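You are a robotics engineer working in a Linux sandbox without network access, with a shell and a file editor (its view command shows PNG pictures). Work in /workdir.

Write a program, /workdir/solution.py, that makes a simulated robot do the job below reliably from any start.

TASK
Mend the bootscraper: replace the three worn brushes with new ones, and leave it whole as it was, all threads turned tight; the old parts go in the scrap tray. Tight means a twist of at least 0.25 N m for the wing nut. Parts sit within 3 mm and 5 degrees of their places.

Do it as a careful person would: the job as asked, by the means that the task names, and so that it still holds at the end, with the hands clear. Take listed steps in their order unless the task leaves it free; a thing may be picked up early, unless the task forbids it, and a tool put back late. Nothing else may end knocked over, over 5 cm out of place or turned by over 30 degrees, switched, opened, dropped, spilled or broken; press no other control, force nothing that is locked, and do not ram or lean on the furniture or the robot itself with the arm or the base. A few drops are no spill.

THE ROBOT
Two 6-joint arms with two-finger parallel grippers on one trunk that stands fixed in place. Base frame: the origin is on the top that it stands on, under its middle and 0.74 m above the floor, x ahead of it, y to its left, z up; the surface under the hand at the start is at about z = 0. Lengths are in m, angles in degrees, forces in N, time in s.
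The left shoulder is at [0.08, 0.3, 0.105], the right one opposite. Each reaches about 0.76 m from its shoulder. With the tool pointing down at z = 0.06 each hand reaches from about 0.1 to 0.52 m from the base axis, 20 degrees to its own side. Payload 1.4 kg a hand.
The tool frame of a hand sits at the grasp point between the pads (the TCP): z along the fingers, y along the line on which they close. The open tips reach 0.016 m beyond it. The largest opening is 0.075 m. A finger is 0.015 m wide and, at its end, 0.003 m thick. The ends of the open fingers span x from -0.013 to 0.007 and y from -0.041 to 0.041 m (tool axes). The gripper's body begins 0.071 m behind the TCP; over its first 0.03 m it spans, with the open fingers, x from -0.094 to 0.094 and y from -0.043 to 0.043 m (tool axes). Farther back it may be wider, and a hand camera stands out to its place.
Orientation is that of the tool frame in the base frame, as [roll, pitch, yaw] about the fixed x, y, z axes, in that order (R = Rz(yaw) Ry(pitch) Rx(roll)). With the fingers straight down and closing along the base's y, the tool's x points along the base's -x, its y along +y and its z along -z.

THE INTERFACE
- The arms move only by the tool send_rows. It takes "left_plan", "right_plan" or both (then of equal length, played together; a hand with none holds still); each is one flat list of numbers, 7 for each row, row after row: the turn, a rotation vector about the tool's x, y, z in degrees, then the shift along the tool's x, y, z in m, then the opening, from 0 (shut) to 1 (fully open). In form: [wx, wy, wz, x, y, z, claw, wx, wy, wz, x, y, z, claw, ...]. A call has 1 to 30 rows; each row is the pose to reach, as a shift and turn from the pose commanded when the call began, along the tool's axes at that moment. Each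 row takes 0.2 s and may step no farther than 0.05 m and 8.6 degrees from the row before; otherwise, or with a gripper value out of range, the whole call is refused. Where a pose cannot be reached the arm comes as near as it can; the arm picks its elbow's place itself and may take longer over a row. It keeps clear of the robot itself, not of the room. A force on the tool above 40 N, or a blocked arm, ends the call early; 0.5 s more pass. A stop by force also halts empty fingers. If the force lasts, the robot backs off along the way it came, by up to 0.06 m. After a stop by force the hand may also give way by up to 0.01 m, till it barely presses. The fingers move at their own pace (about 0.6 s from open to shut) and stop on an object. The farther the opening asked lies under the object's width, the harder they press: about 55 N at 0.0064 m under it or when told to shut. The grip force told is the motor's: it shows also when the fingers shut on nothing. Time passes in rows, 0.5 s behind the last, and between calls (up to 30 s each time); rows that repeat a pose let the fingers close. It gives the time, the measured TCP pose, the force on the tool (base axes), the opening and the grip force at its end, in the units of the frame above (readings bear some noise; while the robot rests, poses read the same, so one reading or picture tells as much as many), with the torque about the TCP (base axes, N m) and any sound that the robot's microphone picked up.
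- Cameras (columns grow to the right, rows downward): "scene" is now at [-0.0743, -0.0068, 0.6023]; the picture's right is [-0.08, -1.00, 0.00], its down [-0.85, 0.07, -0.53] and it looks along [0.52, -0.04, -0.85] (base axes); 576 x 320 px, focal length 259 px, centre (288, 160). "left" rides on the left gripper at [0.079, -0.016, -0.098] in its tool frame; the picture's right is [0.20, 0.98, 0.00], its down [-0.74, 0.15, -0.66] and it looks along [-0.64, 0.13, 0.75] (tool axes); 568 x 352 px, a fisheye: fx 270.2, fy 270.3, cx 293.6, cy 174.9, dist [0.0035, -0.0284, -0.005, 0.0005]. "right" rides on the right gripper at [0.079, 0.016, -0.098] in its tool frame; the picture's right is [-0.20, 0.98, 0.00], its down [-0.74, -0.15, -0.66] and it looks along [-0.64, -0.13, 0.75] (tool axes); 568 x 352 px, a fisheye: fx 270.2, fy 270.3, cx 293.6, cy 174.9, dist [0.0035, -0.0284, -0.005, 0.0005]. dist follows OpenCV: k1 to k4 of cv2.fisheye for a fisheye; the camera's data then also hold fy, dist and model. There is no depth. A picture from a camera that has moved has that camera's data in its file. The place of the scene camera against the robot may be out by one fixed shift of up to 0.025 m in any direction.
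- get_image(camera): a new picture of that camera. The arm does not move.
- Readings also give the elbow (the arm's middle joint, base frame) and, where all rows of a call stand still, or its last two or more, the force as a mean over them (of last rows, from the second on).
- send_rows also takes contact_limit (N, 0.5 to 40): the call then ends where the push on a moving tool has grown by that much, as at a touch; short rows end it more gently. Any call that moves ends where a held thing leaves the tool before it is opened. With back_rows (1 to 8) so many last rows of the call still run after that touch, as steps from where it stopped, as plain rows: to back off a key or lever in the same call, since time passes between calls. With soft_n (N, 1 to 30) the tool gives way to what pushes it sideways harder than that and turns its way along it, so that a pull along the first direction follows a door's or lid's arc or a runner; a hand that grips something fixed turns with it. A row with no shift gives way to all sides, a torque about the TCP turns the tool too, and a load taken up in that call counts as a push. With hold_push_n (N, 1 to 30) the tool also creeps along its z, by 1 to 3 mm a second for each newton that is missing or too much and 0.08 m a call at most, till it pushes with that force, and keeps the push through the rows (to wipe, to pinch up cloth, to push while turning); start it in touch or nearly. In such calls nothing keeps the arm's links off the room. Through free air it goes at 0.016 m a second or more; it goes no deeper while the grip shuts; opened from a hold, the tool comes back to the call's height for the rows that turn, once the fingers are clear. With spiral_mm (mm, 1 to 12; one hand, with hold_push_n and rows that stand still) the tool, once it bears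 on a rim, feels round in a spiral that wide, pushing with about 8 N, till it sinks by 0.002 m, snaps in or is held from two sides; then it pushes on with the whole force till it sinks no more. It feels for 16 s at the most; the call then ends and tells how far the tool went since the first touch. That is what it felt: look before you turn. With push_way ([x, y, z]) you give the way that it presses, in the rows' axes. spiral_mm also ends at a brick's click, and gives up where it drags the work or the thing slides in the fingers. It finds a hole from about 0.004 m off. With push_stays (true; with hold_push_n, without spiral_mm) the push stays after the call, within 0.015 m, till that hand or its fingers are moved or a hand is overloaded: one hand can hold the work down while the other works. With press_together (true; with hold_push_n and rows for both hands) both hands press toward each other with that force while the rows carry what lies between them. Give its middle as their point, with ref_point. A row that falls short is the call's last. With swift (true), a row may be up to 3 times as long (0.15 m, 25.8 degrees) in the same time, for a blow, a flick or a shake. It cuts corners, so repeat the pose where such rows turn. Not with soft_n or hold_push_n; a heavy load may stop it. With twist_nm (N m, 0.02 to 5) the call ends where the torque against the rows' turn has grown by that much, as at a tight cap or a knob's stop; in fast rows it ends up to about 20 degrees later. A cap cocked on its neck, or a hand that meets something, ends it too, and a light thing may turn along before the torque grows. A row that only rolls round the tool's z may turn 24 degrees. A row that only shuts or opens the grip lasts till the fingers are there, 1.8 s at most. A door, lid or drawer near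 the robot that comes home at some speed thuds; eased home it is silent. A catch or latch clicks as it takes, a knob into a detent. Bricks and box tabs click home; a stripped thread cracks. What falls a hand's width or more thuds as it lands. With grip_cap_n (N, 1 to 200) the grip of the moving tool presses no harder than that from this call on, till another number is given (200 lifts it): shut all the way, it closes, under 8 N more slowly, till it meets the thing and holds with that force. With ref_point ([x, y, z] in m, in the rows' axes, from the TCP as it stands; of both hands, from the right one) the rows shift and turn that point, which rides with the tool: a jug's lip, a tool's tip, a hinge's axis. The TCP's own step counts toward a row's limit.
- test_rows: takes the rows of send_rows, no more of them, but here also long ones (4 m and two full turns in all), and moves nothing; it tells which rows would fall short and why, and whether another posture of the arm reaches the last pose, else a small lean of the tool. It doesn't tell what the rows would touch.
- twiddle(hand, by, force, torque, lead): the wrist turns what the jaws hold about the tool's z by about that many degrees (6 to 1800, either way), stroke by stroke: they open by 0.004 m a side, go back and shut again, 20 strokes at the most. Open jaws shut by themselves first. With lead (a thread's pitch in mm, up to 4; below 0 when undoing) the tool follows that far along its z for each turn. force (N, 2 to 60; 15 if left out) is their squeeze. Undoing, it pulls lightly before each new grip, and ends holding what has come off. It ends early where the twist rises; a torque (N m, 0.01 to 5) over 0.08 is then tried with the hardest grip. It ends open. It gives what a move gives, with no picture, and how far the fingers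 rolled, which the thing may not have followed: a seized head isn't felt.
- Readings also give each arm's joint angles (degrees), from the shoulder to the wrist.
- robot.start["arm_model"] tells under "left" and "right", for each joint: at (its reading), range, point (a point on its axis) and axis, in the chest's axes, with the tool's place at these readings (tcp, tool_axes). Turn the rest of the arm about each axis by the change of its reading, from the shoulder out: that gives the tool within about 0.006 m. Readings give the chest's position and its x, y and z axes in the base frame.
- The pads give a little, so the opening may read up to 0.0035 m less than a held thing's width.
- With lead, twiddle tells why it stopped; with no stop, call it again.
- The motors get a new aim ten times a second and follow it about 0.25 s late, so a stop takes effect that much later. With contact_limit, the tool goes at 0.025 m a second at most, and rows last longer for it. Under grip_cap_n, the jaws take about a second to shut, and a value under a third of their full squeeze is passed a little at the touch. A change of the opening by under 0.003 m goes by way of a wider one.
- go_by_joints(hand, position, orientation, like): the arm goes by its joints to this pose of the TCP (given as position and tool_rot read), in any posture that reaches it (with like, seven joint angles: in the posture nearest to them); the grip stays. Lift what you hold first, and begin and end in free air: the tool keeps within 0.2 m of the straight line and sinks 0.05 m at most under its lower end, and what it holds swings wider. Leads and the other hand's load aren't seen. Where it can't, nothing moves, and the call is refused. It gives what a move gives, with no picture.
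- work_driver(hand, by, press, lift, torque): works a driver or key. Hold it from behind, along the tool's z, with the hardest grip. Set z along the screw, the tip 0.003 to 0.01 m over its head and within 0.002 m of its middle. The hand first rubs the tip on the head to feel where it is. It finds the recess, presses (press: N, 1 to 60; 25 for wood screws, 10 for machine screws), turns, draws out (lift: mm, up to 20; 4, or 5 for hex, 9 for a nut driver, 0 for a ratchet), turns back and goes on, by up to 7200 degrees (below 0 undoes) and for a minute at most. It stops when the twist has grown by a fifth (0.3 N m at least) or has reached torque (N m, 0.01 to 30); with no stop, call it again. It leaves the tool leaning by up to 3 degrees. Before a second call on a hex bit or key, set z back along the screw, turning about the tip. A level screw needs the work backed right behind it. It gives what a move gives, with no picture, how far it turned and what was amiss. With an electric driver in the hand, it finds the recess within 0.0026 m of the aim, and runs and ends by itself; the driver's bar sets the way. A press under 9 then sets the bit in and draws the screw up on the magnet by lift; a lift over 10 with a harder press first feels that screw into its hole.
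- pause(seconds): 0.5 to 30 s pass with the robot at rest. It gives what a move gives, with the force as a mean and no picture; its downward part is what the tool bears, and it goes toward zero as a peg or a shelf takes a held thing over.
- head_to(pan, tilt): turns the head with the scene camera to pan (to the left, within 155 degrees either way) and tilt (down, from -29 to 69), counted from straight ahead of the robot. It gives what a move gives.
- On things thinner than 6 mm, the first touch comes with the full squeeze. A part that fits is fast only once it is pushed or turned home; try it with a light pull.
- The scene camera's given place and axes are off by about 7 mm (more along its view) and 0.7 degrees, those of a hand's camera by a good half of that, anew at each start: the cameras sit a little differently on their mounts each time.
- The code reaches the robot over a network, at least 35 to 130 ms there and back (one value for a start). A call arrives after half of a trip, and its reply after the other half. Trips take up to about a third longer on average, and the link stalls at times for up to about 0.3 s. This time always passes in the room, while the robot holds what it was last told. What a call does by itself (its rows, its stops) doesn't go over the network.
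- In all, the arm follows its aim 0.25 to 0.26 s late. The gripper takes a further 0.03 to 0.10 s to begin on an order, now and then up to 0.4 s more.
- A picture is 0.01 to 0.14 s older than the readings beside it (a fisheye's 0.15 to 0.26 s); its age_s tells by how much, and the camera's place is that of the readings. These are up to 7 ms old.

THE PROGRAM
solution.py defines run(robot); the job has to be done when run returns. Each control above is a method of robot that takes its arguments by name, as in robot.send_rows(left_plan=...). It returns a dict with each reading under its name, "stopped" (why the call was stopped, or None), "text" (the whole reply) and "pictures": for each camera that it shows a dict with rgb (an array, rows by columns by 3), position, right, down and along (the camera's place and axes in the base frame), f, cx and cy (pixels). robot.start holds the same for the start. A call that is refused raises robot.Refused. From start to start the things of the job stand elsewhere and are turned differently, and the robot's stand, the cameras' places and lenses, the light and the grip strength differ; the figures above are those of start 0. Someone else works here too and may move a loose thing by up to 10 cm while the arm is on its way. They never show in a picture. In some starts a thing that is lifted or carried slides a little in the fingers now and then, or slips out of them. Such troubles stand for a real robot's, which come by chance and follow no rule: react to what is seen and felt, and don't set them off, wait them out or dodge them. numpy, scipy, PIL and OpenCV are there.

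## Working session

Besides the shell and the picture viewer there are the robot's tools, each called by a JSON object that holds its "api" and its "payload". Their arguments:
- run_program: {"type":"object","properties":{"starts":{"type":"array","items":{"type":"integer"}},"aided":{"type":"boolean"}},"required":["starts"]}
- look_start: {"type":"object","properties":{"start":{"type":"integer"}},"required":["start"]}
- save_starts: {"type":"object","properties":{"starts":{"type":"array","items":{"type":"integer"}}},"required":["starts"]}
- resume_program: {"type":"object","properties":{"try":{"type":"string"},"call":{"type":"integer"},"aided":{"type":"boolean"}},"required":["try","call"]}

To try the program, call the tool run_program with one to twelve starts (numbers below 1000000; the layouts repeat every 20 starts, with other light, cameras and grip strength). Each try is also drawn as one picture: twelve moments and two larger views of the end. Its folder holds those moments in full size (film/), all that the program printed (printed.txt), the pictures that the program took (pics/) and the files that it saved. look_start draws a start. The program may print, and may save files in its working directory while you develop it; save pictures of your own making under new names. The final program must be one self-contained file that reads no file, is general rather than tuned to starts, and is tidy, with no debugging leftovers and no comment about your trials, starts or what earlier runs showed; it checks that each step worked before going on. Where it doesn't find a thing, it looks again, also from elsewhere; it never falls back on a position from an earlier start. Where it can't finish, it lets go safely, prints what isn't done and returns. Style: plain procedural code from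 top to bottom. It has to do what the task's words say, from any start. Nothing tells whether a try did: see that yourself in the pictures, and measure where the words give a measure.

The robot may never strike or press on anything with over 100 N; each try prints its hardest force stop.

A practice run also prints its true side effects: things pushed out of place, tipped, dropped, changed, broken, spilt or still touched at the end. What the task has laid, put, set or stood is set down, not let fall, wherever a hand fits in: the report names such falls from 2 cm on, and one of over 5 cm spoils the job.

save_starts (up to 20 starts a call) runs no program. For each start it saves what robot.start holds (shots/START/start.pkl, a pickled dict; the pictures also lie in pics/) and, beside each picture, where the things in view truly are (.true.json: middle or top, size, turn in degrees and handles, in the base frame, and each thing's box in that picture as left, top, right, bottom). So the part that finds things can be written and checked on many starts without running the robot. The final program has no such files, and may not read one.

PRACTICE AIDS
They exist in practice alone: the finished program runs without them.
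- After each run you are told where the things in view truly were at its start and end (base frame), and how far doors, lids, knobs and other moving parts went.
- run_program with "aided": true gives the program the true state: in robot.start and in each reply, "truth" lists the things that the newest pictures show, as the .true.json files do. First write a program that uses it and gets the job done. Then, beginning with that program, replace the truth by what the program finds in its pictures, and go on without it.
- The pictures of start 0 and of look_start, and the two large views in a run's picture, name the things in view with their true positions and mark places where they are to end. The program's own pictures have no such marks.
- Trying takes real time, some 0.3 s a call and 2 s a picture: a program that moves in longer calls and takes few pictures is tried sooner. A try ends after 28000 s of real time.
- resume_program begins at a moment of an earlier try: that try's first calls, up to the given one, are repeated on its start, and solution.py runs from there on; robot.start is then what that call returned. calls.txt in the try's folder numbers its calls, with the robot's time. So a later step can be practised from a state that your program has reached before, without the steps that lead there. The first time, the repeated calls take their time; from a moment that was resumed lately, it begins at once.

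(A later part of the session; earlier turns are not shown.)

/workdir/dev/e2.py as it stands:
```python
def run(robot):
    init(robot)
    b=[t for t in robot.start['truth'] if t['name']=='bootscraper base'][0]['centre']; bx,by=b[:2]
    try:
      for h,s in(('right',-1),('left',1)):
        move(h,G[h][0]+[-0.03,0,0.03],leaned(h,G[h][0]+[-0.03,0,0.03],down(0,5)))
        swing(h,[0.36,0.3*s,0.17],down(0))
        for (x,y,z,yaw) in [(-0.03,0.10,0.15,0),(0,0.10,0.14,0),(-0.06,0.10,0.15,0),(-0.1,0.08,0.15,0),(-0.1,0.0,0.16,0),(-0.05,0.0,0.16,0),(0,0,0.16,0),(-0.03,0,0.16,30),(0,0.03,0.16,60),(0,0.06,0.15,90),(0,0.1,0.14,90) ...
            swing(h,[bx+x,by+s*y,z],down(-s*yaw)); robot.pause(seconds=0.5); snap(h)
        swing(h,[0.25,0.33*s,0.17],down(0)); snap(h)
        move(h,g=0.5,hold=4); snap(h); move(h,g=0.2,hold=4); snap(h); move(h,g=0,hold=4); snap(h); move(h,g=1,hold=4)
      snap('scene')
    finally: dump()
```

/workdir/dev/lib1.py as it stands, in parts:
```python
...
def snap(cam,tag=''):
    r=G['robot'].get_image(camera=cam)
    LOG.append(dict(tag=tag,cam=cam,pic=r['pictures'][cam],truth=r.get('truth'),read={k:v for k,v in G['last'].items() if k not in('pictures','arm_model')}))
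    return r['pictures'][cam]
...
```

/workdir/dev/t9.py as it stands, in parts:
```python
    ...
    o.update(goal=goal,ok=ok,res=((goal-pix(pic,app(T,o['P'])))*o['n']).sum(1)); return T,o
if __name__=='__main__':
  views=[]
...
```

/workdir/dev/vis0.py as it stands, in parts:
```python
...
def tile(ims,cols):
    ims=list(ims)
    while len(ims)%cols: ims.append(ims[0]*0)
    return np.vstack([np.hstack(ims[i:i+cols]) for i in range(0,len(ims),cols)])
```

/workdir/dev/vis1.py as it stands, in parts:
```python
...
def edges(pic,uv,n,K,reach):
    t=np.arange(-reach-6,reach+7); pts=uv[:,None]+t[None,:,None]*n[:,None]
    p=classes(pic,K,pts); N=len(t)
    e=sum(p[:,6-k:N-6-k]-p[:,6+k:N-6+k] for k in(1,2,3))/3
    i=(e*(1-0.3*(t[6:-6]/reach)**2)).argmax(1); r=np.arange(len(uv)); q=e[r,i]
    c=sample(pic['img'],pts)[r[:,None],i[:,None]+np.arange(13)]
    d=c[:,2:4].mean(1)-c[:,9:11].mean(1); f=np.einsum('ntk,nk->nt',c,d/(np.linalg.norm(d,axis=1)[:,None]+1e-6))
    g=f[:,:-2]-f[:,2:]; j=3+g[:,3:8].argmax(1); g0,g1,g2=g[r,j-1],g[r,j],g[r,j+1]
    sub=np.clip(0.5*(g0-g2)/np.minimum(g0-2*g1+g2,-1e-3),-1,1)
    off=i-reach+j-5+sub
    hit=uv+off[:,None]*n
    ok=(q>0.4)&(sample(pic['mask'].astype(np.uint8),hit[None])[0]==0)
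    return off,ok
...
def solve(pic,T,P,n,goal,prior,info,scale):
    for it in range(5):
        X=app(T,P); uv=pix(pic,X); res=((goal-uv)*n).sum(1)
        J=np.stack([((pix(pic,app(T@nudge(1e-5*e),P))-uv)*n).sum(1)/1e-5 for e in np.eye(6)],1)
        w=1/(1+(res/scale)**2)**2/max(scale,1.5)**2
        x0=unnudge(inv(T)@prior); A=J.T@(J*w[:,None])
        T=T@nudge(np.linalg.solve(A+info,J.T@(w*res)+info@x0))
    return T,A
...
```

```bash
cd /workdir
mkdir -p dev/old; cd dev; mv t[0-9]*.py e1.py e2.py lib0.py lib1.py old/
cat > a_geom.py <<'EOF'
import cv2
import numpy as np
from scipy.special import expit

inv = np.linalg.inv
norm = np.linalg.norm
rad = np.radians


class Trouble(Exception):
    """A step could not be done."""


# ---------------------------------------------------------------- geometry

def rot(vector):
    return cv2.Rodrigues(np.asarray(vector, float))[0]


def rotvec(R):
    return cv2.Rodrigues(np.ascontiguousarray(R, float))[0].ravel()


def pose(R=np.eye(3), p=(0, 0, 0)):
    T = np.eye(4)
    T[:3, :3], T[:3, 3] = R, p
    return T


def shift(x=0.0, y=0.0, z=0.0):
    return pose(p=(x, y, z))


def turn(x=0.0, y=0.0, z=0.0):
    return pose(rot(rad([x, y, z])))


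def apply(T, points):
    return np.asarray(points, float) @ T[:3, :3].T + T[:3, 3]


def nudge(six):
    return pose(rot(six[3:]), six[:3])


def unnudge(T):
    return np.r_[T[:3, 3], rotvec(T[:3, :3])]


def cross_matrix(v):
    return np.array([[0, -v[2], v[1]], [v[2], 0, -v[0]], [-v[1], v[0], 0]])


def wrap(degrees, period=360):
    return (degrees + period / 2) % period - period / 2


def heading(T):
    return np.degrees(np.arctan2(T[1, 0], T[0, 0]))


def down(x=0.0, y=0.0, z=0.0, yaw=0.0, lean=0.0):
    """Tool pose with the fingers down; they lean towards yaw, away from the camera."""
    return shift(x, y, z) @ turn(z=yaw) @ turn(y=180 - lean)


def blend(A, B, t):
    return pose(A[:3, :3] @ rot(t * rotvec(A[:3, :3].T @ B[:3, :3])), A[:3, 3] + t * (B[:3, 3] - A[:3, 3]))


def apart(A, B):
    """Distance in m and angle in degrees between two poses."""
    return norm(A[:3, 3] - B[:3, 3]), np.degrees(norm(rotvec(A[:3, :3].T @ B[:3, :3])))

EOF
cat > b_vision.py <<'EOF'

# ---------------------------------------------------------------- pictures

TABLE, WOOD, BLUE, GREEN, RED, DARK, WORN, VAGUE, UNKNOWN = range(9)


def pixels(pic, X):
    """Points in the camera's frame to pixels."""
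    r = np.hypot(X[:, 0], X[:, 1]) + 1e-12
    if "dist" in pic:
        th = np.arctan2(r, X[:, 2])
        s = th * np.polyval([*pic["dist"][::-1], 1], th * th) / r
    else:
        s = 1 / np.maximum(X[:, 2], 1e-3)
    return np.c_[pic["cx"] + pic["f"] * s * X[:, 0], pic["cy"] + pic.get("fy", pic["f"]) * s * X[:, 1]]


def rays(pic, uv):
    """Pixels to unit directions in the camera's frame."""
    x = (uv[:, 0] - pic["cx"]) / pic["f"]
    y = (uv[:, 1] - pic["cy"]) / pic.get("fy", pic["f"])
    r = np.hypot(x, y) + 1e-12
    th = np.arctan(r)
    if "dist" in pic:
        for _ in range(7):
            th = r / np.polyval([*pic["dist"][::-1], 1], th * th)
    return np.c_[np.sin(th) * x / r, np.sin(th) * y / r, np.cos(th)]


def classify(pic):
    """Add soft colour maps to a picture, balanced so that the table is grey."""
    img = cv2.GaussianBlur(pic["rgb"].astype(np.float32), (0, 0), 0.7)
    logs = np.log(img + 6)
    a, b, light = logs[..., 0] - logs[..., 1], logs[..., 2] - logs[..., 1], img.mean(2)
    bright = light > np.percentile(light, 65)
    grey = bright & (np.abs(a + 0.1) < 0.2) & (np.abs(b + 0.04) < 0.12)
    grey = grey if grey.sum() > 500 else bright
    counts, a_bins, b_bins = np.histogram2d(a[grey], b[grey], bins=(70, 60), range=((-0.35, 0.35), (-0.3, 0.3)))
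    i, j = np.unravel_index(cv2.GaussianBlur(counts, (0, 0), 2).argmax(), counts.shape)
    a, b, light = a - a_bins[i] - 0.005, b - b_bins[j] - 0.005, light / np.median(light[grey])
    tan, off_tan = 0.45 * a - 0.89 * b, 0.89 * a + 0.45 * b
    maps = {WOOD: expit((tan - 0.17) / 0.035) * expit((0.3 - off_tan) / 0.05) * expit((off_tan + 0.22) / 0.05),
            BLUE: expit((b - 0.27) / 0.05) * expit(-(a + 0.03) / 0.05),
            GREEN: expit((-a - 0.4) / 0.07) * expit((-b - 0.1) / 0.07),
            RED: expit((a - 0.5) / 0.07) * expit((b + 0.25) / 0.05)}
    maps[DARK] = expit((0.58 - light) / 0.06) * np.prod([1 - m for m in maps.values()], 0)
    pic.update(img=img, light=light, tan=tan, hidden=np.zeros(light.shape, bool),
               maps={k: m.astype(np.float32) for k, m in maps.items()})
    return pic


def sample(image, uv):
    uv = uv.astype(np.float32)
    return cv2.remap(image, uv[..., 0], uv[..., 1], cv2.INTER_LINEAR, borderMode=cv2.BORDER_REPLICATE)


def sample_maps(pic, colours, uv, blur=0):
    values = np.zeros(uv.shape[:2], np.float32)
    for colour in np.unique(colours):
        image = cv2.GaussianBlur(pic["maps"][colour], (0, 0), blur) if blur else pic["maps"][colour]
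        values[colours == colour] = sample(image, uv[colours == colour])
    return values


def in_view(pic, X):
    """Which points (camera frame) lie in the picture and not behind the fingers."""
    uv = pixels(pic, X)
    height, width = pic["hidden"].shape
    ok = (uv[:, 0] > 4) & (uv[:, 0] < width - 5) & (uv[:, 1] > 4) & (uv[:, 1] < height - 5) & (X[:, 2] > 0.005)
    ok[ok] = ~pic["hidden"][uv[ok, 1].astype(int), uv[ok, 0].astype(int)]
    return ok


# ---------------------------------------------------------------- fitting shapes to pictures

def box(x, y, z, colour, sharp=True):
    return np.array([min(x), min(y), min(z)]), np.array([max(x), max(y), max(z)]), colour, sharp


def cast(scene, directions):
    """Distance and colour of the first box that each ray from the camera meets."""
    depth, colour = np.full(len(directions), 9.0), np.full(len(directions), TABLE)
    for T, boxes in scene:
        back = inv(T)
        d = back[:3, :3] @ directions.T
        d[np.abs(d) < 1e-9] = 1e-9
        for low, high, kind, _ in boxes:
            a, b = (low - back[:3, 3])[:, None] / d, (high - back[:3, 3])[:, None] / d
            near, far = np.minimum(a, b).max(0), np.maximum(a, b).min(0)
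            hit = (near < far) & (near > 0) & (near < depth)
            depth[hit], colour[hit] = near[hit], kind
    return depth, colour


def edge_normals(pic, T, points, directions):
    along = pixels(pic, apply(T, points + 1e-4 * directions)) - pixels(pic, apply(T, points))
    return along[:, ::-1] * [1, -1] / (norm(along, axis=1)[:, None] + 1e-12)


def outline(pic, T, boxes, others):
    """Visible points on box edges where the colour changes: points, outward normals, inner colour."""
    points, directions, colours = [], [], []
    for low, high, colour, sharp in boxes:
        for axis in range(3) if sharp else ():
            steps = np.arange(low[axis] + 0.002, high[axis] - 0.0015, 0.003)
            for first in low, high:
                for second in low, high:
                    edge = np.empty((len(steps), 3))
                    edge[:, axis], edge[:, axis - 1], edge[:, axis - 2] = steps, first[axis - 1], second[axis - 2]
                    points.append(edge)
                    directions.append(np.tile(np.eye(3)[axis], (len(steps), 1)))
                    colours.append(np.full(len(steps), colour))
    points, directions, colours = map(np.concatenate, (points, directions, colours))
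    X = apply(T, points)
    scene, distance = [(T, boxes), *others], norm(X, axis=1)
    ok = in_view(pic, X) & (cast(scene, X / distance[:, None])[0] > distance - 0.0005)
    points, colours, uv = points[ok], colours[ok], pixels(pic, X[ok])
    normals = edge_normals(pic, T, points, directions[ok])
    a, far_a, b, far_b = (cast(scene, rays(pic, uv + k * normals))[1] for k in (-0.4, -3, 0.4, 3))
    flip = b == colours
    normals[flip] *= -1
    ok = (a != b) & (a == far_a) & (b == far_b) & ((a == colours) | flip) & (np.where(flip, a, b) != UNKNOWN)
    return points[ok], normals[ok], colours[ok]


def find_edges(pic, uv, normals, colours, reach):
    """Where each colour really ends along its normal, and whether such an end was found."""
    steps, rows = np.arange(-reach - 6, reach + 7), np.arange(len(uv))
    line = uv[:, None] + steps[None, :, None] * normals[:, None]
    share = sample_maps(pic, colours, line)
    fall = sum(share[:, 6 - k:-6 - k] - share[:, 6 + k:-6 + k] for k in (1, 2, 3)) / 3
    best = (fall * (1 - 0.3 * (steps[6:-6] / reach) ** 2)).argmax(1)
    profile = sample(pic["img"], line)[rows[:, None], best[:, None] + np.arange(13)]
    profile = np.einsum("ntk,nk->nt", profile, profile[:, 2:4].mean(1) - profile[:, 9:11].mean(1))
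    slope = profile[:, :-2] - profile[:, 2:]
    peak = 3 + slope[:, 3:8].argmax(1)
    before, at, after = slope[rows, peak - 1], slope[rows, peak], slope[rows, peak + 1]
    fine = np.clip(0.5 * (before - after) / np.minimum(before - 2 * at + after, -1e-3), -1, 1)
    found = uv + (best - reach + peak - 5 + fine)[:, None] * normals
    return found, (fall[rows, best] > 0.4) & (sample(pic["hidden"].astype(np.uint8), found[None])[0] == 0)


def slide_outline(pic, uv, normals, colours, reach):
    """Shift and turn an outline in the picture to where it matches best."""
    steps = np.arange(-reach, reach + 1, 3.0)
    shifts = np.array([(a, b) for a in steps for b in steps])
    middle, few, best = uv.mean(0), slice(None, None, len(uv) // 200 + 1), (-9, uv)
    for angle in rad(np.arange(-6, 7, 2)):
        turned = (uv - middle) @ rot([0, 0, angle])[:2, :2] + middle
        inner, outer = (sample_maps(pic, colours[few], (turned + k * normals)[few, None] + shifts, 2) for k in (-4, 4))
        score = (inner - outer).mean(0) * (1 - 0.15 * (shifts ** 2).sum(1) / reach ** 2)
        if score.max() > best[0]:
            best = score.max(), turned + shifts[score.argmax()]
    return best[1]


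def align(pic, T, points, normals, found, prior, prior_info, scale):
    """Robust least squares: bring model points onto the found edges. Returns the pose and its information."""
    for _ in range(5):
        uv = pixels(pic, apply(T, points))
        miss = ((found - uv) * normals).sum(1)
        J = np.stack([((pixels(pic, apply(T @ nudge(1e-5 * e), points)) - uv) * normals).sum(1) / 1e-5
                      for e in np.eye(6)], 1)
        weight = 1 / ((1 + (miss / scale) ** 2) * max(scale, 1.8)) ** 2
        info = J.T @ (J * weight[:, None]) + prior_info
        T = T @ nudge(np.linalg.solve(info, J.T @ (weight * miss) + prior_info @ unnudge(inv(T) @ prior)))
    return T, info


def fit(pic, prior, covariance, shape):
    """Fit a pose in the camera's frame; shape(T) gives its outline. Returns pose, covariance, share matched."""
    T, prior_info = prior, inv(covariance)
    points, normals, colours = shape(T)
    if len(points) < 20:
        return prior, covariance, 0.0
    uv = pixels(pic, apply(T, points))
    spread = sum((pixels(pic, apply(T @ nudge(e), points)) - uv) ** 2 for e in np.linalg.cholesky(covariance).T)
    spread = np.sqrt(np.median(spread.sum(1)))
    if spread > 4:
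        found = slide_outline(pic, uv, normals, colours, min(3 * int(spread), 45))
        T, _ = align(pic, T, np.r_[points, points], np.repeat(np.eye(2), len(points), 0), np.r_[found, found],
                     prior, prior_info, 20)
    for reach, scale in (10, 6), (7, 3), (4, 1.5), (3, 1), (3, 1):
        points, normals, colours = shape(T)
        if len(points) < 20:
            return prior, covariance, 0.0
        found, ok = find_edges(pic, pixels(pic, apply(T, points)), normals, colours, reach)
        T, info = align(pic, T, points[ok], normals[ok], found[ok], prior, prior_info, scale)
    miss = ((found - pixels(pic, apply(T, points))) * normals).sum(1)
    good = ok & (np.abs(miss) < 1.5)
    note_fit(pic, T, points, good)  #D
    return T, inv(info), good.mean()

EOF
cat > c_arm.py <<'EOF'

# ---------------------------------------------------------------- the arms

SIDE = {"left": 1, "right": -1}
JOINTS = [0, 1, 3, 4, 5, 6]
OPEN = 0.075


def forward(arm, q):
    """Tool pose and Jacobian at joint angles q."""
    T, lines = arm["chest"], []
    for axis, point, angle in zip(arm["axes"], arm["points"], rad(q - arm["at"])):
        lines.append((T[:3, :3] @ axis, apply(T, point)))
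        R = rot(axis * angle)
        T = T @ pose(R, point - R @ point)
    T = T @ arm["tool"]
    return T, np.array([[*(cross_matrix(a) @ (T[:3, 3] - p)), *a] for a, p in lines]).T


def inverse(arm, T):
    """Joint angles for a tool pose, and the degrees left to the nearest joint limit."""
    out = T[:2, 3] - arm["points"][0][:2]
    bearing = np.degrees(np.arctan2(out[1], out[0]))
    q = np.array([bearing * arm["axes"][0][2], 25, 76, 79, 90, 0])
    q[5] = wrap(heading(T @ turn(y=180)) - bearing) * np.sign(arm["axes"][5][2])
    for _ in range(40):
        now, J = forward(arm, q)
        miss = np.r_[T[:3, 3] - now[:3, 3], rotvec(T[:3, :3] @ now[:3, :3].T)]
        if np.abs(miss).max() < 5e-5:
            return q, min((q - arm["range"][:, 0]).min(), (arm["range"][:, 1] - q).min())
        step = np.linalg.solve(J.T @ J + 1e-5 * np.eye(6), J.T @ miss)
        q = q + np.degrees(step * min(1, 0.4 / np.abs(step).max()))
    return q, -99.0


def new_arm(start, name):
    model = start["arm_model"][name]
    arm = {key: np.array(model[source], float)[JOINTS]
           for key, source in (("axes", "axis"), ("points", "point"), ("at", "at"), ("range", "range"))}
    arm["axes"] /= norm(arm["axes"], axis=1)[:, None]
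    u, _, vt = np.linalg.svd(np.array(model["tool_axes"]).T)
    arm.update(name=name, side=SIDE[name], tool=pose(u @ vt, model["tcp"]), chest=shift(*start["chest position"]))
    take_readings(arm, start)
    arm.update(sent=arm["read"], opening=arm["gap"])
    return arm


def take_readings(arm, reply):
    name = arm["name"]
    roll, pitch, yaw = reply[name + "_tool_rot"]
    arm["read"] = shift(*reply[name + "_position"]) @ turn(z=yaw) @ turn(y=pitch) @ turn(x=roll)
    arm["q"] = np.array(reply[name + "_joint angles"], float)[JOINTS]
    arm["gap"] = reply[name + "_finger_gap"]
    arm["force"] = np.array(reply[name + "_ft_force"])
    arm["moment"] = np.array(reply[name + "_moment"])

EOF
cat > d_track.py <<'EOF'

# ---------------------------------------------------------------- what is where
# One Kalman filter holds the errors of both arms and the places (x, y, yaw) of the things.
# For each arm: joint offsets, play in the joints, a fixed shift, and the camera's place on its mount.

OFFSETS, PLAY, SHIFT, CAMERA = slice(0, 6), slice(6, 12), slice(12, 15), slice(15, 21)
PLAY_SD = np.array([0.12, 0.08, 0.08, 0.12, 0.25, 0.15])
ARM_SD = np.r_[0.6, 0.5, 0.7, 3, 2.5, 3, PLAY_SD, 0.011, 0.005, 0.004, [0.0035] * 3, [0.004] * 3]
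MOUNT = {"left": pose(rot([-0.5998, -0.4878, 1.3035]), [0.0786, -0.0162, -0.0973]),
         "right": pose(rot([-0.5153, -0.6327, 1.6894]), [0.0786, 0.0162, -0.0973])}
SIGHT_SD = np.r_[[0.00015] * 3, [0.0012] * 3]

# A finger, measured from its pad: a hull around it, and the edges that the camera sees against the table.
FINGER_HULLS = [[(-8, 0, 16), (8, 0, 16), (8, 3, 16), (-8, 3, 16), (8, 8, -12), (8, 0, -12), (-28, 0, -12)],
                [(8, 8, -12), (8, 0, -12), (-28, 0, -12), (8, 26, -55), (12, 26, -72), (9, 0, -72), (-52, 0, -47),
                 (-40, 28, -63)]]
FINGER_EDGES = [([(-4.0, 0, 15.9), (-14.1, 0, 5.5), (-40.7, 0, -31.6)], [(7, 1.5, 18.8), (7, 7.1, -11.9), (7, 21.8, -47.3)]),
                ([(-4.1, 0, 17.1), (-15.4, 0, 7.1), (-36.6, 0, -34.1)], [(7, 1.0, 21.1), (7, 7.1, -12.4), (7, 23.0, -50.3)])]

S = {}


def begin(robot):
    S.update(robot=robot, things={}, x=np.zeros(42), P=np.diag(np.tile(ARM_SD, 2) ** 2))
    S["arms"] = {name: new_arm(robot.start, name) for name in SIDE}
    for k, arm in enumerate(S["arms"].values()):
        arm.update(index=np.arange(21 * k, 21 * k + 21), load=None)


def mount(arm, x=None):
    return MOUNT[arm["name"]] @ nudge((S["x"] if x is None else x)[arm["index"]][CAMERA])


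def true_pose(arm, read, q, x=None):
    """Where the tool really is when it reads so."""
    errors = (S["x"] if x is None else x)[arm["index"]]
    bent = forward(arm, q + errors[OFFSETS] + errors[PLAY])[0]
    return shift(*errors[SHIFT]) @ bent @ inv(forward(arm, q)[0]) @ read


def tool(arm, x=None):
    return true_pose(arm, arm["read"], arm["q"], x)


def reading_for(arm, T):
    """The reading at which the tool is really at T."""
    errors = S["x"][arm["index"]]
    q, _ = inverse(arm, shift(*-errors[SHIFT]) @ T)
    return forward(arm, q - errors[OFFSETS] - errors[PLAY])[0]


def put(name, boxes, T, sd, sd_yaw):
    """Enter a thing that stands upright at T, known to within sd (m) and sd_yaw (degrees)."""
    if name not in S["things"]:
        S["things"][name] = {"index": len(S["x"]) + np.arange(3)}
        S["x"], S["P"] = np.pad(S["x"], (0, 3)), np.pad(S["P"], (0, 3))
    thing = S["things"][name]
    thing.update(boxes=boxes, z=T[2, 3])
    i = thing["index"]
    S["x"][i] = T[0, 3], T[1, 3], heading(T)
    S["P"][i, :] = S["P"][:, i] = 0
    doubt(name, sd, sd_yaw)


def doubt(name, sd, sd_yaw):
    i = S["things"][name]["index"]
    S["P"][i, i] += np.square([sd, sd, sd_yaw])


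def place(name, x=None):
    thing = S["things"][name]
    px, py, yaw = (S["x"] if x is None else x)[thing["index"]]
    return shift(px, py, thing["z"]) @ turn(z=yaw)


def observe(pic, model, index, shape, least):
    """Fit model(state), a pose in the camera's frame, to the picture; if it matches, update the filter."""
    prior, H = model(S["x"]), np.zeros((6, len(S["x"])))
    for i in index:
        x = S["x"].copy()
        x[i] += 1e-4
        H[:, i] = unnudge(inv(prior) @ model(x)) / 1e-4
    covariance = H @ S["P"] @ H.T + np.diag(SIGHT_SD ** 2)
    T, after, share = fit(pic, prior, covariance, shape)
    change, info = unnudge(inv(prior) @ T), inv(covariance)
    surprise = change @ info @ change
    log("   fit %.2f surprise %.1f" % (share, surprise), (1000 * (T - prior)[:3, 3]).round(1), np.degrees(change[3:]).round(1))  #D
    if share < least or surprise > 60:
        return False
    gain = S["P"] @ H.T @ info
    S["x"] = S["x"] + gain @ change
    S["P"] = S["P"] - gain @ (covariance - after) @ gain.T
    return True


def photo(arm):
    """A classified picture from a hand's camera, with the hand itself masked out."""
    pic = classify(dict(S["robot"].get_image(camera=arm["name"])["pictures"][arm["name"]]))
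    hidden = np.zeros(pic["hidden"].shape, np.uint8)
    for side in -1, 1:
        for hull in FINGER_HULLS:
            corners = (np.array(hull) / 1000 + [0, arm["gap"] / 2, 0]) * [1, side, 1]
            between = np.concatenate([(t * corners[:, None] + (1 - t) * corners).reshape(-1, 3) for t in (0, 0.3, 0.5)])
            uv = pixels(pic, apply(inv(mount(arm)), between))
            cv2.fillConvexPoly(hidden, cv2.convexHull(np.round(uv).astype(np.int32)), 1)
    hidden[292:, 120:480] = 1
    v, u = np.indices(hidden.shape)
    hidden[np.hypot(u - pic["cx"], v - pic["cy"]) > 272] = 1
    pic["hidden"] = cv2.dilate(hidden, cv2.getStructuringElement(cv2.MORPH_ELLIPSE, (11, 11))) > 0
    note_photo(arm, pic)  #D
    return pic


def see_fingers(arm, pic):
    """Find the camera's place on the hand from the outline of the open fingers."""
    pic = dict(pic, hidden=np.zeros_like(pic["hidden"]))
    points, directions = [], []
    for side, (pad_edge, back_edge) in zip((arm["side"], -arm["side"]), FINGER_EDGES):
        for edge, counts, outward in (pad_edge, (4, 25), -side), (back_edge, (14, 18), side):
            corners = (np.array(edge) / 1000 + [0, arm["gap"] / 2, 0]) * [1, side, 1]
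            for a, b, count in zip(corners, corners[1:], counts):
                points += [a + t * (b - a) for t in np.linspace(0, 1, count + 2)[1:-1]]
                directions += [outward * (b - a)] * count
    points, directions = np.array(points), np.array(directions)
    return observe(pic, lambda x: inv(mount(arm, x)), arm["index"][CAMERA],
                   lambda T: (points, edge_normals(pic, T, points, directions), np.full(len(points), DARK)), 0.7)


def see(arm, pic, name, least=0.6):
    """Find a standing thing in the picture, near where it is expected."""
    thing = S["things"][name]
    held = [(inv(mount(arm)) @ arm["load"]["pose"], arm["load"]["boxes"])] if arm["load"] else []
    log("  see", name)  #D
    return observe(pic, lambda x: inv(tool(arm, x) @ mount(arm, x)) @ place(name, x),
                   np.r_[arm["index"], thing["index"]], lambda T: outline(pic, T, thing["boxes"], held), least)

EOF
cat > e_move.py <<'EOF'

# ---------------------------------------------------------------- moving

def update(reply):
    """Take in a reply. The play of a joint that has moved is unknown again."""
    for arm in S["arms"].values():
        before = arm["q"]
        take_readings(arm, reply)
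        kept = np.exp(-np.abs(arm["q"] - before) / 2)
        i = arm["index"][PLAY]
        S["x"][i] *= kept
        S["P"][i, :] *= kept[:, None]
        S["P"][:, i] *= kept
        S["P"][i, i] += (1 - kept ** 2) * PLAY_SD ** 2
    return reply


def send(arm, poses, opening=None, **options):
    """Command these poses (as read), one a row. Returns the last reply."""
    opening = [arm["opening"] if opening is None else opening] * len(poses) if np.ndim(opening) == 0 else opening
    for first in range(0, len(poses), 30):
        rows = []
        for T, gap in zip(poses[first:first + 30], opening[first:first + 30]):
            six = unnudge(inv(arm["sent"]) @ T)
            rows += [*np.degrees(six[3:]), *six[:3], np.clip(gap / OPEN, 0, 1)]
        reply = update(S["robot"].send_rows(**{arm["name"] + "_plan": [float(v) for v in rows]}, **options))
        arm["sent"], arm["opening"] = T, gap
        note_move(arm, reply, options)  #D
        if reply["stopped"] or any("out of reach" in key for key in reply):
            arm["sent"] = arm["read"]
            break
    return reply


def line(A, B, step=0.03, angle=7.0):
    distance, degrees = apart(A, B)
    count = int(max(distance / step, degrees / angle)) + 1
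    return [blend(A, B, (k + 1) / count) for k in range(count)]


def reachable(arm, T, margin=2.0):
    return inverse(arm, reading_for(arm, T))[1] > margin


def leaned(arm, T, margin=2.0):
    """T, leaned away from the shoulder as far as it takes to be reached."""
    out = T[:2, 3] - arm["points"][0][:2]
    axis = np.array([out[1], -out[0], 0]) / norm(out)
    for angle in range(0, 50):
        tilted = pose(rot(axis * rad(angle)) @ T[:3, :3], T[:3, 3])
        if reachable(arm, tilted, margin):
            return tilted
    raise Trouble("the %s hand cannot reach %s" % (arm["name"], T[:3, 3].round(2)))


def swing(arm, T, opening=None):
    """Go to T through free air, joint by joint."""
    goal = reading_for(arm, leaned(arm, T))
    q0, q1 = inverse(arm, arm["sent"])[0], inverse(arm, goal)[0]
    distance, degrees = apart(arm["sent"], goal)
    count = int(max(distance / 0.03, degrees / 6, np.abs(q1 - q0).max() / 6)) + 1
    return send(arm, [forward(arm, q0 + (q1 - q0) * (k + 1) / count)[0] for k in range(count)], opening)


def go(arm, T, opening=None, step=0.03, hold=0, **options):
    """Go straight to T, allowing for how far the arm now lags behind its command."""
    read = reading_for(arm, T)
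    goal = pose(arm["sent"][:3, :3] @ arm["read"][:3, :3].T @ read[:3, :3], read[:3, 3] + (arm["sent"] - arm["read"])[:3, 3])
    return send(arm, line(arm["sent"], goal, step) + [goal] * hold, opening, **options)


def settle(arm, T, within=0.0005, tries=8):
    for _ in range(tries):
        distance, degrees = apart(tool(arm), T)
        if distance < within and degrees < 0.6:
            return True
        go(arm, T)
    return False


def grip(arm, opening, rows=1, **options):
    return send(arm, [arm["sent"]] * rows, opening, **options)

EOF
cat > z_debug.py <<'EOF'

import pickle, sys
DBG = dict(lines=[], pics=[], moves=[], fits=[])
np.set_printoptions(suppress=True, linewidth=200)
def log(*a):
    DBG["lines"].append(" ".join(str(x) for x in a))
def note_fit(pic, T, points, good):
    DBG["fits"].append((len(DBG["pics"]) - 1, pixels(pic, apply(T, points)).astype(np.float32), good))
def note_photo(arm, pic):
    raw = {k: v for k, v in pic.items() if k not in ("img", "light", "tan", "maps", "hidden", "rgb")}
    DBG["pics"].append(dict(pic=raw, png=cv2.imencode(".png", pic["rgb"])[1], hidden=np.packbits(pic["hidden"]), arm={k: (dict(v) if isinstance(v, dict) else v) for k, v in arm.items()}, x=S["x"].copy(), P=S["P"].copy(), things={k: dict(v) for k, v in S["things"].items()}))
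    log("PHOTO", len(DBG["pics"]) - 1, arm["name"])
def note_move(arm, reply, options):
    DBG["n"] = DBG.get("n", 0) + 1
    DBG["moves"].append(dict(name=arm["name"], sent=arm["sent"], read=arm["read"], q=arm["q"], qs=inverse(arm, arm["sent"])[0], F=arm["force"], M=arm["moment"], opt=options, stop=reply["stopped"], truth=reply.get("truth")))
    T = tool(arm)
    std = ("stopped", "text", "time_s", "chest", "head pan", "truth", "pictures", "left_", "right_", "left joints allow", "right joints allow")
    odd = {k: v for k, v in reply.items() if not k.startswith(std)}
    log("t%.0f" % reply["time_s"], arm["name"][0], (T[:3, 3] * 1000).round(1), "yaw %.1f" % heading(T @ turn(y=180)), "z", np.degrees(T[:2, 2]).round(1), "lag", ((arm["read"] - arm["sent"])[:3, 3] * 1000).round(1),
        "F", arm["force"], "Mz", arm["moment"][2], "gap %.1f" % (1000 * arm["gap"]), reply[arm["name"] + "_gripper_force"], options or "", (reply["stopped"] or "")[:200], odd or "")
def dump():
    open("log.txt", "w").write("\n".join(DBG["lines"]) + "\n")
    DBG["S"] = {k: v for k, v in S.items() if k != "robot"}
    pickle.dump(DBG, open("log.pkl", "wb"))
_run = run
def run(robot):
    try:
        _run(robot)
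    finally:
        dump()
EOF
cat > build.sh <<'EOF'
#!/bin/bash
cd /workdir/dev; cat a_geom.py b_vision.py c_arm.py d_track.py e_move.py "$@" z_debug.py > ../solution.py; cp ../solution.py sol.py; python3 -c "import sol"
EOF
chmod +x build.sh
cat > view.py <<'EOF'
import sys,pickle,cv2,numpy as np
# view.py rundir cols scale idx... [crop=x0,y0,x1,y1] [raw]
def load(run): return pickle.load(open(f'/workdir/runs/{run}/log.pkl','rb'))
def rgb(e): return cv2.imdecode(e['png'],1)
if __name__=='__main__':
    D=load(sys.argv[1]); cols=int(sys.argv[2]); sc=float(sys.argv[3]); ims=[]; crop=None
    for a in sys.argv[4:]:
        if a.startswith('crop='): crop=[int(int(v)*sc) for v in a[5:].split(',')]
    for a in sys.argv[4:]:
        if not a.lstrip('-').isdigit(): continue
        i=int(a)%len(D['pics']); im=cv2.resize(rgb(D['pics'][i])[:,:,::-1],None,fx=sc,fy=sc,interpolation=cv2.INTER_CUBIC); im=(255*(im/255.)**.7).astype(np.uint8)
        if 'raw' not in sys.argv:
          for j,uv,good in D['fits']:
            if j==i:
                for u,g in zip((uv+.5)*sc-.5,good): cv2.circle(im,tuple(np.round(u*16).astype(int)),14,(0,255,0) if g else (0,0,255),-1,cv2.LINE_AA,4)
        im=np.ascontiguousarray(im[::-1,::-1])
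        if crop: im=np.ascontiguousarray(im[crop[1]:crop[3],crop[0]:crop[2]])
        cv2.putText(im,str(i),(4,16),0,.6,(0,255,255),2); ims.append(im)
    h=max(i.shape[0] for i in ims); w=max(i.shape[1] for i in ims); ims=[np.pad(i,((0,h-i.shape[0]),(0,w-i.shape[1]),(0,0))) for i in ims]
    while len(ims)%cols: ims.append(ims[0]*0)
    cv2.imwrite('/workdir/pics/m.png',np.vstack([np.hstack(ims[i:i+cols]) for i in range(0,len(ims),cols)]))
EOF
cat > x1.py <<'EOF'
def scraper():
    B=[box((-.105,.105),(-.135,.135),(.002,.007),BLUE)]
    for s in(-1,1):
        B+=[box((-.088,.088),(s*.0775,s*.1135),(.022,.086),WOOD),box((-.08,.08),(s*.055,s*.0775),(.046,.084),VAGUE,False),box((-.02,.02),(s*.08,s*.123),(.086,.109),UNKNOWN,False),
            box((-.095,.095),(s*.096,s*.126),(.008,.028),UNKNOWN,False),box((-.085,.085),(s*.05,s*.096),(.008,.03),UNKNOWN,False)]
    for x in(-.062,0,.062): B+=[box((x-.021,x+.021),(-.092,.092),(.008,.022),UNKNOWN,False),box((x-.024,x+.024),(-.08,.08),(.022,.047),UNKNOWN,False)]
    return B
def truth(r,names=('wing nut','bootscraper base')):
    for t in r.get('truth') or []:
        if t['name'] in names: log('      TRUE',t['name'],t['centre'],t['yaw'],t['tilt'])
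def run(robot):
    begin(robot); arm=S['arms']['right']
    b=[t for t in robot.start['truth'] if t['name']=='bootscraper base'][0]['centre']
    put('base',scraper(),shift(b[0],b[1],0),.003,.5)
    swing(arm,down(.3,-.3,.15)); swing(arm,down(.2,-.3,.10,0,-15)); see_fingers(arm,photo(arm))
    swing(arm,down(.25,-.3,.15))
    for x,y,z,yaw in [(-.08,-.1,.15,0),(-.03,-.1,.15,-40),(0,-.13,.145,60),(0,-.1015,.14,90)]:
        swing(arm,place('base')@down(x,y,z,yaw)); see(arm,photo(arm),'base'); log(S['x'][arm['index']].round(4),S['x'][-3:])
    for z in (.13,.108,.108):
        settle(arm,place('base')@down(0,-.1015,z,90)); see(arm,photo(arm),'base')
    settle(arm,place('base')@down(0,-.1015,.105,90))
    r=grip(arm,0,grip_cap_n=20); photo(arm); truth(robot.get_image(camera='scene'))
    for k in range(2):
        r=update(robot.twiddle(hand='right',by=-360,lead=-1.25,force=20)); log(r['text'][r['text'].index('right_pos'):]); arm['sent']=arm['read']; arm['opening']=arm['gap']
        photo(arm); truth(robot.get_image(camera='scene'))
EOF
./build.sh x1.py
```

```text
(no output)
```

{"api": "run_program", "payload": {"starts": [5], "aided": true}}

```text
start 5: the program ran to its end; ended at 146 s after 49 calls; force stops 0; side effects: bb nut1 is still touched; picture: runs/004_start5/film.png
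truly, at the start (base frame, m): green sole brush middle [0.157, 0.119, 0.019], turned -67.0 degrees; green sole brush middle [0.284, 0.233, 0.019], turned -85.0 degrees; green sole brush middle [0.467, 0.264, 0.019], turned -173.0 degrees; black side brush middle [0.335, 0.028, 0.054], turned 90.0 degrees; black side brush middle [0.335, -0.143, 0.054], turned -90.0 degrees; wing nut middle [0.335, 0.044, 0.097], turned -90.0 degrees; wing nut middle [0.335, -0.159, 0.097], turned -90.0 degrees; worn brush middle [0.273, -0.058, 0.027], turned -90.0 degrees; worn brush middle [0.335, -0.058, 0.027], turned -90.0 degrees; worn brush middle [0.397, -0.058, 0.027], turned -90.0 degrees; scrap top [0.345, -0.358, 0.004], turned -90.0 degrees; scrap tray middle [0.345, -0.358, 0.018], turned -90.0 degrees; bootscraper base middle [0.335, -0.058, 0.05], turned -90.0 degrees; leaflet middle [0.584, -0.049, 0.133], turned -93.0 degrees
truly, at the end (base frame, m): green sole brush middle [0.157, 0.119, 0.019], turned -67.0 degrees; green sole brush middle [0.284, 0.233, 0.019], turned -85.0 degrees; green sole brush middle [0.467, 0.264, 0.019], turned -173.0 degrees; black side brush middle [0.335, 0.028, 0.054], turned 90.0 degrees; black side brush middle [0.335, -0.144, 0.054], turned -90.0 degrees; wing nut middle [0.335, 0.045, 0.097], turned -90.0 degrees; wing nut middle [0.335, -0.159, 0.097], turned -59.0 degrees; worn brush middle [0.273, -0.057, 0.027], turned -90.0 degrees; worn brush middle [0.335, -0.057, 0.027], turned -90.0 degrees; worn brush middle [0.397, -0.058, 0.027], turned -90.0 degrees; scrap top [0.345, -0.358, 0.004], turned -90.0 degrees; bootscraper base middle [0.335, -0.057, 0.05], turned -90.0 degrees; scrap tray middle [0.345, -0.358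, 0.018], turned -90.0 degrees; leaflet middle [0.584, -0.049, 0.133], turned -93.0 degrees
```

```bash
cd /workdir; d=$(ls -t runs | head -1); echo $d; cut -c1-260 runs/$d/log.txt; python3 dev/view.py $d 3 1 0 4 7 8 9 10
```

```text
004_start5
t1 r [ 303.3 -297.1  149. ] yaw -0.1 z [0.  0.3] lag [ 3.3  2.9 -1. ] F [5.  2.6 1.9] Mz -0.05 gap 75.0 0.1   
t3 r [ 201.8 -298.   100.1] yaw -0.1 z [-14.9   0.3] lag [1.8 2.  0.1] F [0.4 1.5 0.1] Mz -0.08 gap 75.0 0.1   
PHOTO 0 right
   fit 0.96 surprise 3.3 [ 2.3 -3.3 -3.8] [ 0.2 -0.  -0.1]
t4 r [ 250.7 -299.1  145.3] yaw -0.2 z [-0.4  0.4] lag [ 0.7  0.9 -4.7] F [-0.7  0.9 -2.9] Mz -0.03 gap 75.0 0.0   
t6 r [ 253.1 -159.9  148.9] yaw 0.0 z [-0.7  0.4] lag [-1.9 -1.9 -1.1] F [-2.9 -2.3 -1.6] Mz 0.06 gap 75.0 0.0   
PHOTO 1 right
  see base
   fit 0.48 surprise 2.1 [-9.9 -9.2  1.4] [-0.1 -0.   0.2]
[ 0.      0.      0.      0.      0.      0.      0.      0.      0.      0.      0.      0.      0.      0.      0.     -0.0024  0.0034  0.0038  0.0009  0.0008  0.0029] [ 0.335 -0.058  0.   ]
t9 r [ 301.2 -158.1  150.1] yaw -39.3 z [-0.2  0.3] lag [-3.8 -0.1  0.1] F [-4.6 -0.6 -1.9] Mz 0.1 gap 75.0 0.0   
PHOTO 2 right
  see base
   fit 0.44 surprise 0.4 [-12.4  -0.8   2.5] [0. 0. 0.]
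[ 0.      0.      0.      0.      0.      0.      0.      0.      0.      0.      0.      0.      0.      0.      0.     -0.0024  0.0034  0.0038  0.0009  0.0008  0.0029] [ 0.335 -0.058  0.   ]
t13 r [ 334.3 -189.5  145.5] yaw 59.4 z [-0.1  0.3] lag [-0.7 -1.5  0.5] F [-3.1 -1.9 -1.1] Mz -0.06 gap 75.0 0.0   
PHOTO 3 right
  see base
   fit 0.63 surprise 1.0 [  1.8 -10.   -9.6] [0.  0.1 0.1]
[ 0.0588  0.0869  0.0654 -1.6552 -0.4688  0.3371  0.0024  0.0022  0.0009 -0.0026 -0.0047  0.0008  0.0015  0.0011 -0.0011 -0.0021  0.0033  0.0039  0.0004 -0.0015  0.0037] [ 0.33488719 -0.05840573 -0.        ]
t15 r [ 337.3 -158.3  138.9] yaw 89.4 z [0.1 0.5] lag [ 2.4  1.6 -1.1] F [4.3 1.4 1.9] Mz -0.04 gap 75.0 0.0   
PHOTO 4 right
  see base
   fit 0.51 surprise 5.1 [-2.  -2.8  0.3] [-0.   0.   0.2]
[ 0.0588  0.0869  0.0654 -1.6552 -0.4688  0.3371  0.0001  0.0017  0.0004 -0.0025 -0.004   0.      0.0015  0.0011 -0.0011 -0.0021  0.0033  0.0039  0.0004 -0.0015  0.0037] [ 0.33488719 -0.05840573 -0.        ]
t16 r [ 332.6 -161.2  128.1] yaw 89.8 z [-0.9 -0.6] lag [ 0.1  0.3 -2.9] F [2.7 1.3 1.1] Mz -0.05 gap 75.0 0.1   
t17 r [ 334.3 -160.4  129.7] yaw 90.2 z [-0.2 -0.1] lag [-0.5 -0.2 -3.2] F [4.1 1.7 1.8] Mz -0.05 gap 75.0 0.1   
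t18 r [ 334.5 -160.3  129.8] yaw 90.2 z [-0.1 -0.1] lag [-0.8 -0.7 -3.4] F [ 0.  -0.2  0. ] Mz -0.03 gap 75.0 0.1   
t19 r [ 334.5 -160.3  129.9] yaw 90.2 z [-0.1 -0.1] lag [-1.2 -1.1 -3.5] F [0.7 0.4 0.1] Mz 0.0 gap 75.0 0.0   
t20 r [ 334.7 -160.4  129.9] yaw 90.1 z [-0.1 -0.1] lag [-1.3 -1.6 -3.6] F [-0.2 -0.1 -1.7] Mz -0.04 gap 75.0 0.0   
t20 r [ 335.7 -159.6  130.1] yaw 90.0 z [0.3 0.1] lag [-0.5 -1.3 -3.5] F [1.6 1.5 0.8] Mz 0.03 gap 75.0 0.1   
t21 r [ 335.2 -159.6  130.4] yaw 90.1 z [0.2 0.1] lag [-0.1 -1.1 -3.1] F [-1.1 -0.9 -0.9] Mz 0.03 gap 75.0 0.1   
t22 r [ 335.4 -159.9  130.5] yaw 90.0 z [0.3 0.1] lag [ 0.4 -1.1 -2.6] F [ 2.2  0.5 -0.2] Mz -0.01 gap 75.0 0.0   
PHOTO 5 right
  see base
   fit 0.69 surprise 9.8 [-3.3 -3.6  1.8] [-0.2  0.1  0.2]
t23 r [ 335.8 -159.9  115.2] yaw 89.8 z [1.3 0. ] lag [-0.  -0.5  4.5] F [-3.8  0.2 -1.4] Mz 0.0 gap 75.0 0.1   
t24 r [ 337.3 -160.1  108. ] yaw 90.2 z [ 0.1 -0.1] lag [ 1.1 -0.2  4.5] F [-3.1 -1.3 -0.2] Mz -0.07 gap 75.0 0.1   
t25 r [ 337.3 -160.3  107.4] yaw 90.2 z [-0.  -0.2] lag [ 2.2 -0.2  3.9] F [0.4 0.9 1.5] Mz 0.0 gap 75.0 0.0   
t26 r [ 336.5 -159.9  107.4] yaw 90.3 z [-0.  -0.2] lag [2.7 0.2 3.3] F [2.8 0.6 2. ] Mz 0.04 gap 75.0 0.0   
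t27 r [ 335.6 -160.7  105.2] yaw 90.2 z [-0.3 -0.2] lag [ 2.1 -0.2  0.5] F [ 1.   0.5 -0.3] Mz 0.04 gap 75.0 0.0   
t28 r [ 335.  -160.8  105.5] yaw 89.7 z [-0.4 -0.1] lag [ 0.9 -0.6 -1.9] F [-0.4  0.5 -1.5] Mz 0.03 gap 75.0 0.0   
t28 r [ 334.6 -160.4  105.5] yaw 89.9 z [-0.5 -0.1] lag [-0.6 -0.7 -4.3] F [ 1.3  1.1 -0.7] Mz 0.02 gap 75.0 0.0   
t29 r [ 335.  -160.7  106.7] yaw 89.9 z [-0.4  0. ] lag [-1.8 -1.  -5.5] F [ 0.3  0.6 -2.9] Mz -0.02 gap 75.0 0.1   
PHOTO 6 right
  see base
   fit 0.91 surprise 2.6 [1.  0.6 0.2] [ 0.   0.  -0.2]
t30 r [ 336.3 -160.   107.1] yaw 89.9 z [-0.2  0.1] lag [-1.6 -0.8 -6.4] F [ 0.3 -0.9 -2.7] Mz 0.02 gap 75.0 0.1   
t31 r [ 336.5 -160.   107.6] yaw 89.9 z [-0.1  0.1] lag [-1.2 -0.6 -6.7] F [ 0.2 -0.3 -2.2] Mz 0.04 gap 75.0 0.0   
t32 r [ 336.9 -159.7  110.5] yaw 90.0 z [0.5 0.4] lag [-0.3 -0.  -4.3] F [1.8 0.8 0.8] Mz 0.02 gap 75.0 0.1   
t33 r [ 337.1 -159.8  110.5] yaw 90.2 z [0.5 0.4] lag [ 0.7  0.4 -2. ] F [2.3 1.4 0.5] Mz 0.01 gap 75.0 0.1   
t34 r [ 336.7 -159.8  110.5] yaw 90.2 z [0.4 0.3] lag [1.3 0.9 0.4] F [3.3 0.2 1.1] Mz 0.02 gap 75.0 0.0   
t34 r [ 335.2 -160.8  109.3] yaw 90.2 z [-0. -0.] lag [0.4 0.3 1.7] F [-0.6 -0.2  0.4] Mz 0.03 gap 75.0 0.0   
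t35 r [ 335.6 -160.9  109.1] yaw 89.8 z [ 0.1 -0. ] lag [-0.1 -0.3  2.7] F [-0.3 -0.2  1.1] Mz -0.01 gap 75.0 0.0   
t36 r [ 336.2 -160.3  109.3] yaw 89.8 z [0.2 0.1] lag [-0.  -0.4  4. ] F [ 0.2 -0.1  1.3] Mz 0.02 gap 75.0 0.0   
PHOTO 7 right
  see base
   fit 0.89 surprise 2.3 [0.4 0.5 0.6] [-0.   0.  -0.1]
t37 r [ 336.2 -160.   105.2] yaw 89.7 z [0.2 0. ] lag [ 0.1 -0.2  4.2] F [-0.4 -0.9  1.4] Mz 0.02 gap 75.0 0.1   
t42 r [ 334.  -160.6  103. ] yaw 90.0 z [-0.6 -0.2] lag [-2.1 -0.8  2.2] F [1.2 1.8 1.6] Mz 0.03 gap 16.0 16.8 {'grip_cap_n': 20}  
PHOTO 8 right
      TRUE wing nut [0.335, 0.044, 0.097] -90.0 0
      TRUE wing nut [0.335, -0.16, 0.097] -90.0 0
      TRUE bootscraper base [0.335, -0.058, 0.05] -90.0 0
right_position: [0.3353, -0.1598, 0.0964]
right_tool_rot: [178.1, 1.9, -26.9]
right_ft_force: [0.1, -1.5, 0.5]
right_mean force: [0.14, -1.01, -0.29]
right_moment: [-0.02, 0.0, 0.03]
right_finger_gap: 0.075
right_gripper_force: 0.0
right_joint angles: [33.7, 5.5, 0.0, 105.0, 72.0, 89.3, -119.5]
right_elbow: [0.0981, -0.2751, 0.368]
chest position: [0.0001, -0.0001, 0.1049]
chest axes: [[1.0, 0.0, 0.0], [0.0, 1.0, 0.0], [0.0, 0.0, 1.0]]
head pan, tilt: [-1.5, 56.4]
fingers rolled: -31.0
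strokes: 3
PHOTO 9 right
      TRUE wing nut [0.335, 0.044, 0.097] -90.0 0
      TRUE wing nut [0.335, -0.16, 0.097] -78.0 0
      TRUE bootscraper base [0.335, -0.058, 0.05] -90.0 0
right_position: [0.3276, -0.1551, 0.0998]
right_tool_rot: [175.7, -0.2, -23.9]
right_ft_force: [-2.2, 0.7, 1.6]
right_moment: [-0.03, -0.02, -0.04]
right_finger_gap: 0.0156
right_gripper_force: 2.8
right_joint angles: [36.9, 5.3, 0.0, 105.0, 73.4, 92.3, -119.0]
right_elbow: [0.096, -0.273, 0.3679]
chest position: [0.0001, -0.0001, 0.1049]
chest axes: [[1.0, 0.0, 0.0], [0.0, 1.0, 0.0], [0.0, 0.0, 1.0]]
head pan, tilt: [-1.5, 56.4]
fingers rolled: -1.0
strokes: 4
stopped: the grip shut on nothing
PHOTO 10 right
      TRUE wing nut [0.335, 0.045, 0.097] -90.0 0
      TRUE wing nut [0.335, -0.159, 0.097] -61.0 0
      TRUE bootscraper base [0.335, -0.057, 0.05] -90.0 0
```

```bash
cd /workdir; python3 dev/view.py 004_start5 3 1 1 2 4 7 8 10
```

```text
(no output)
```

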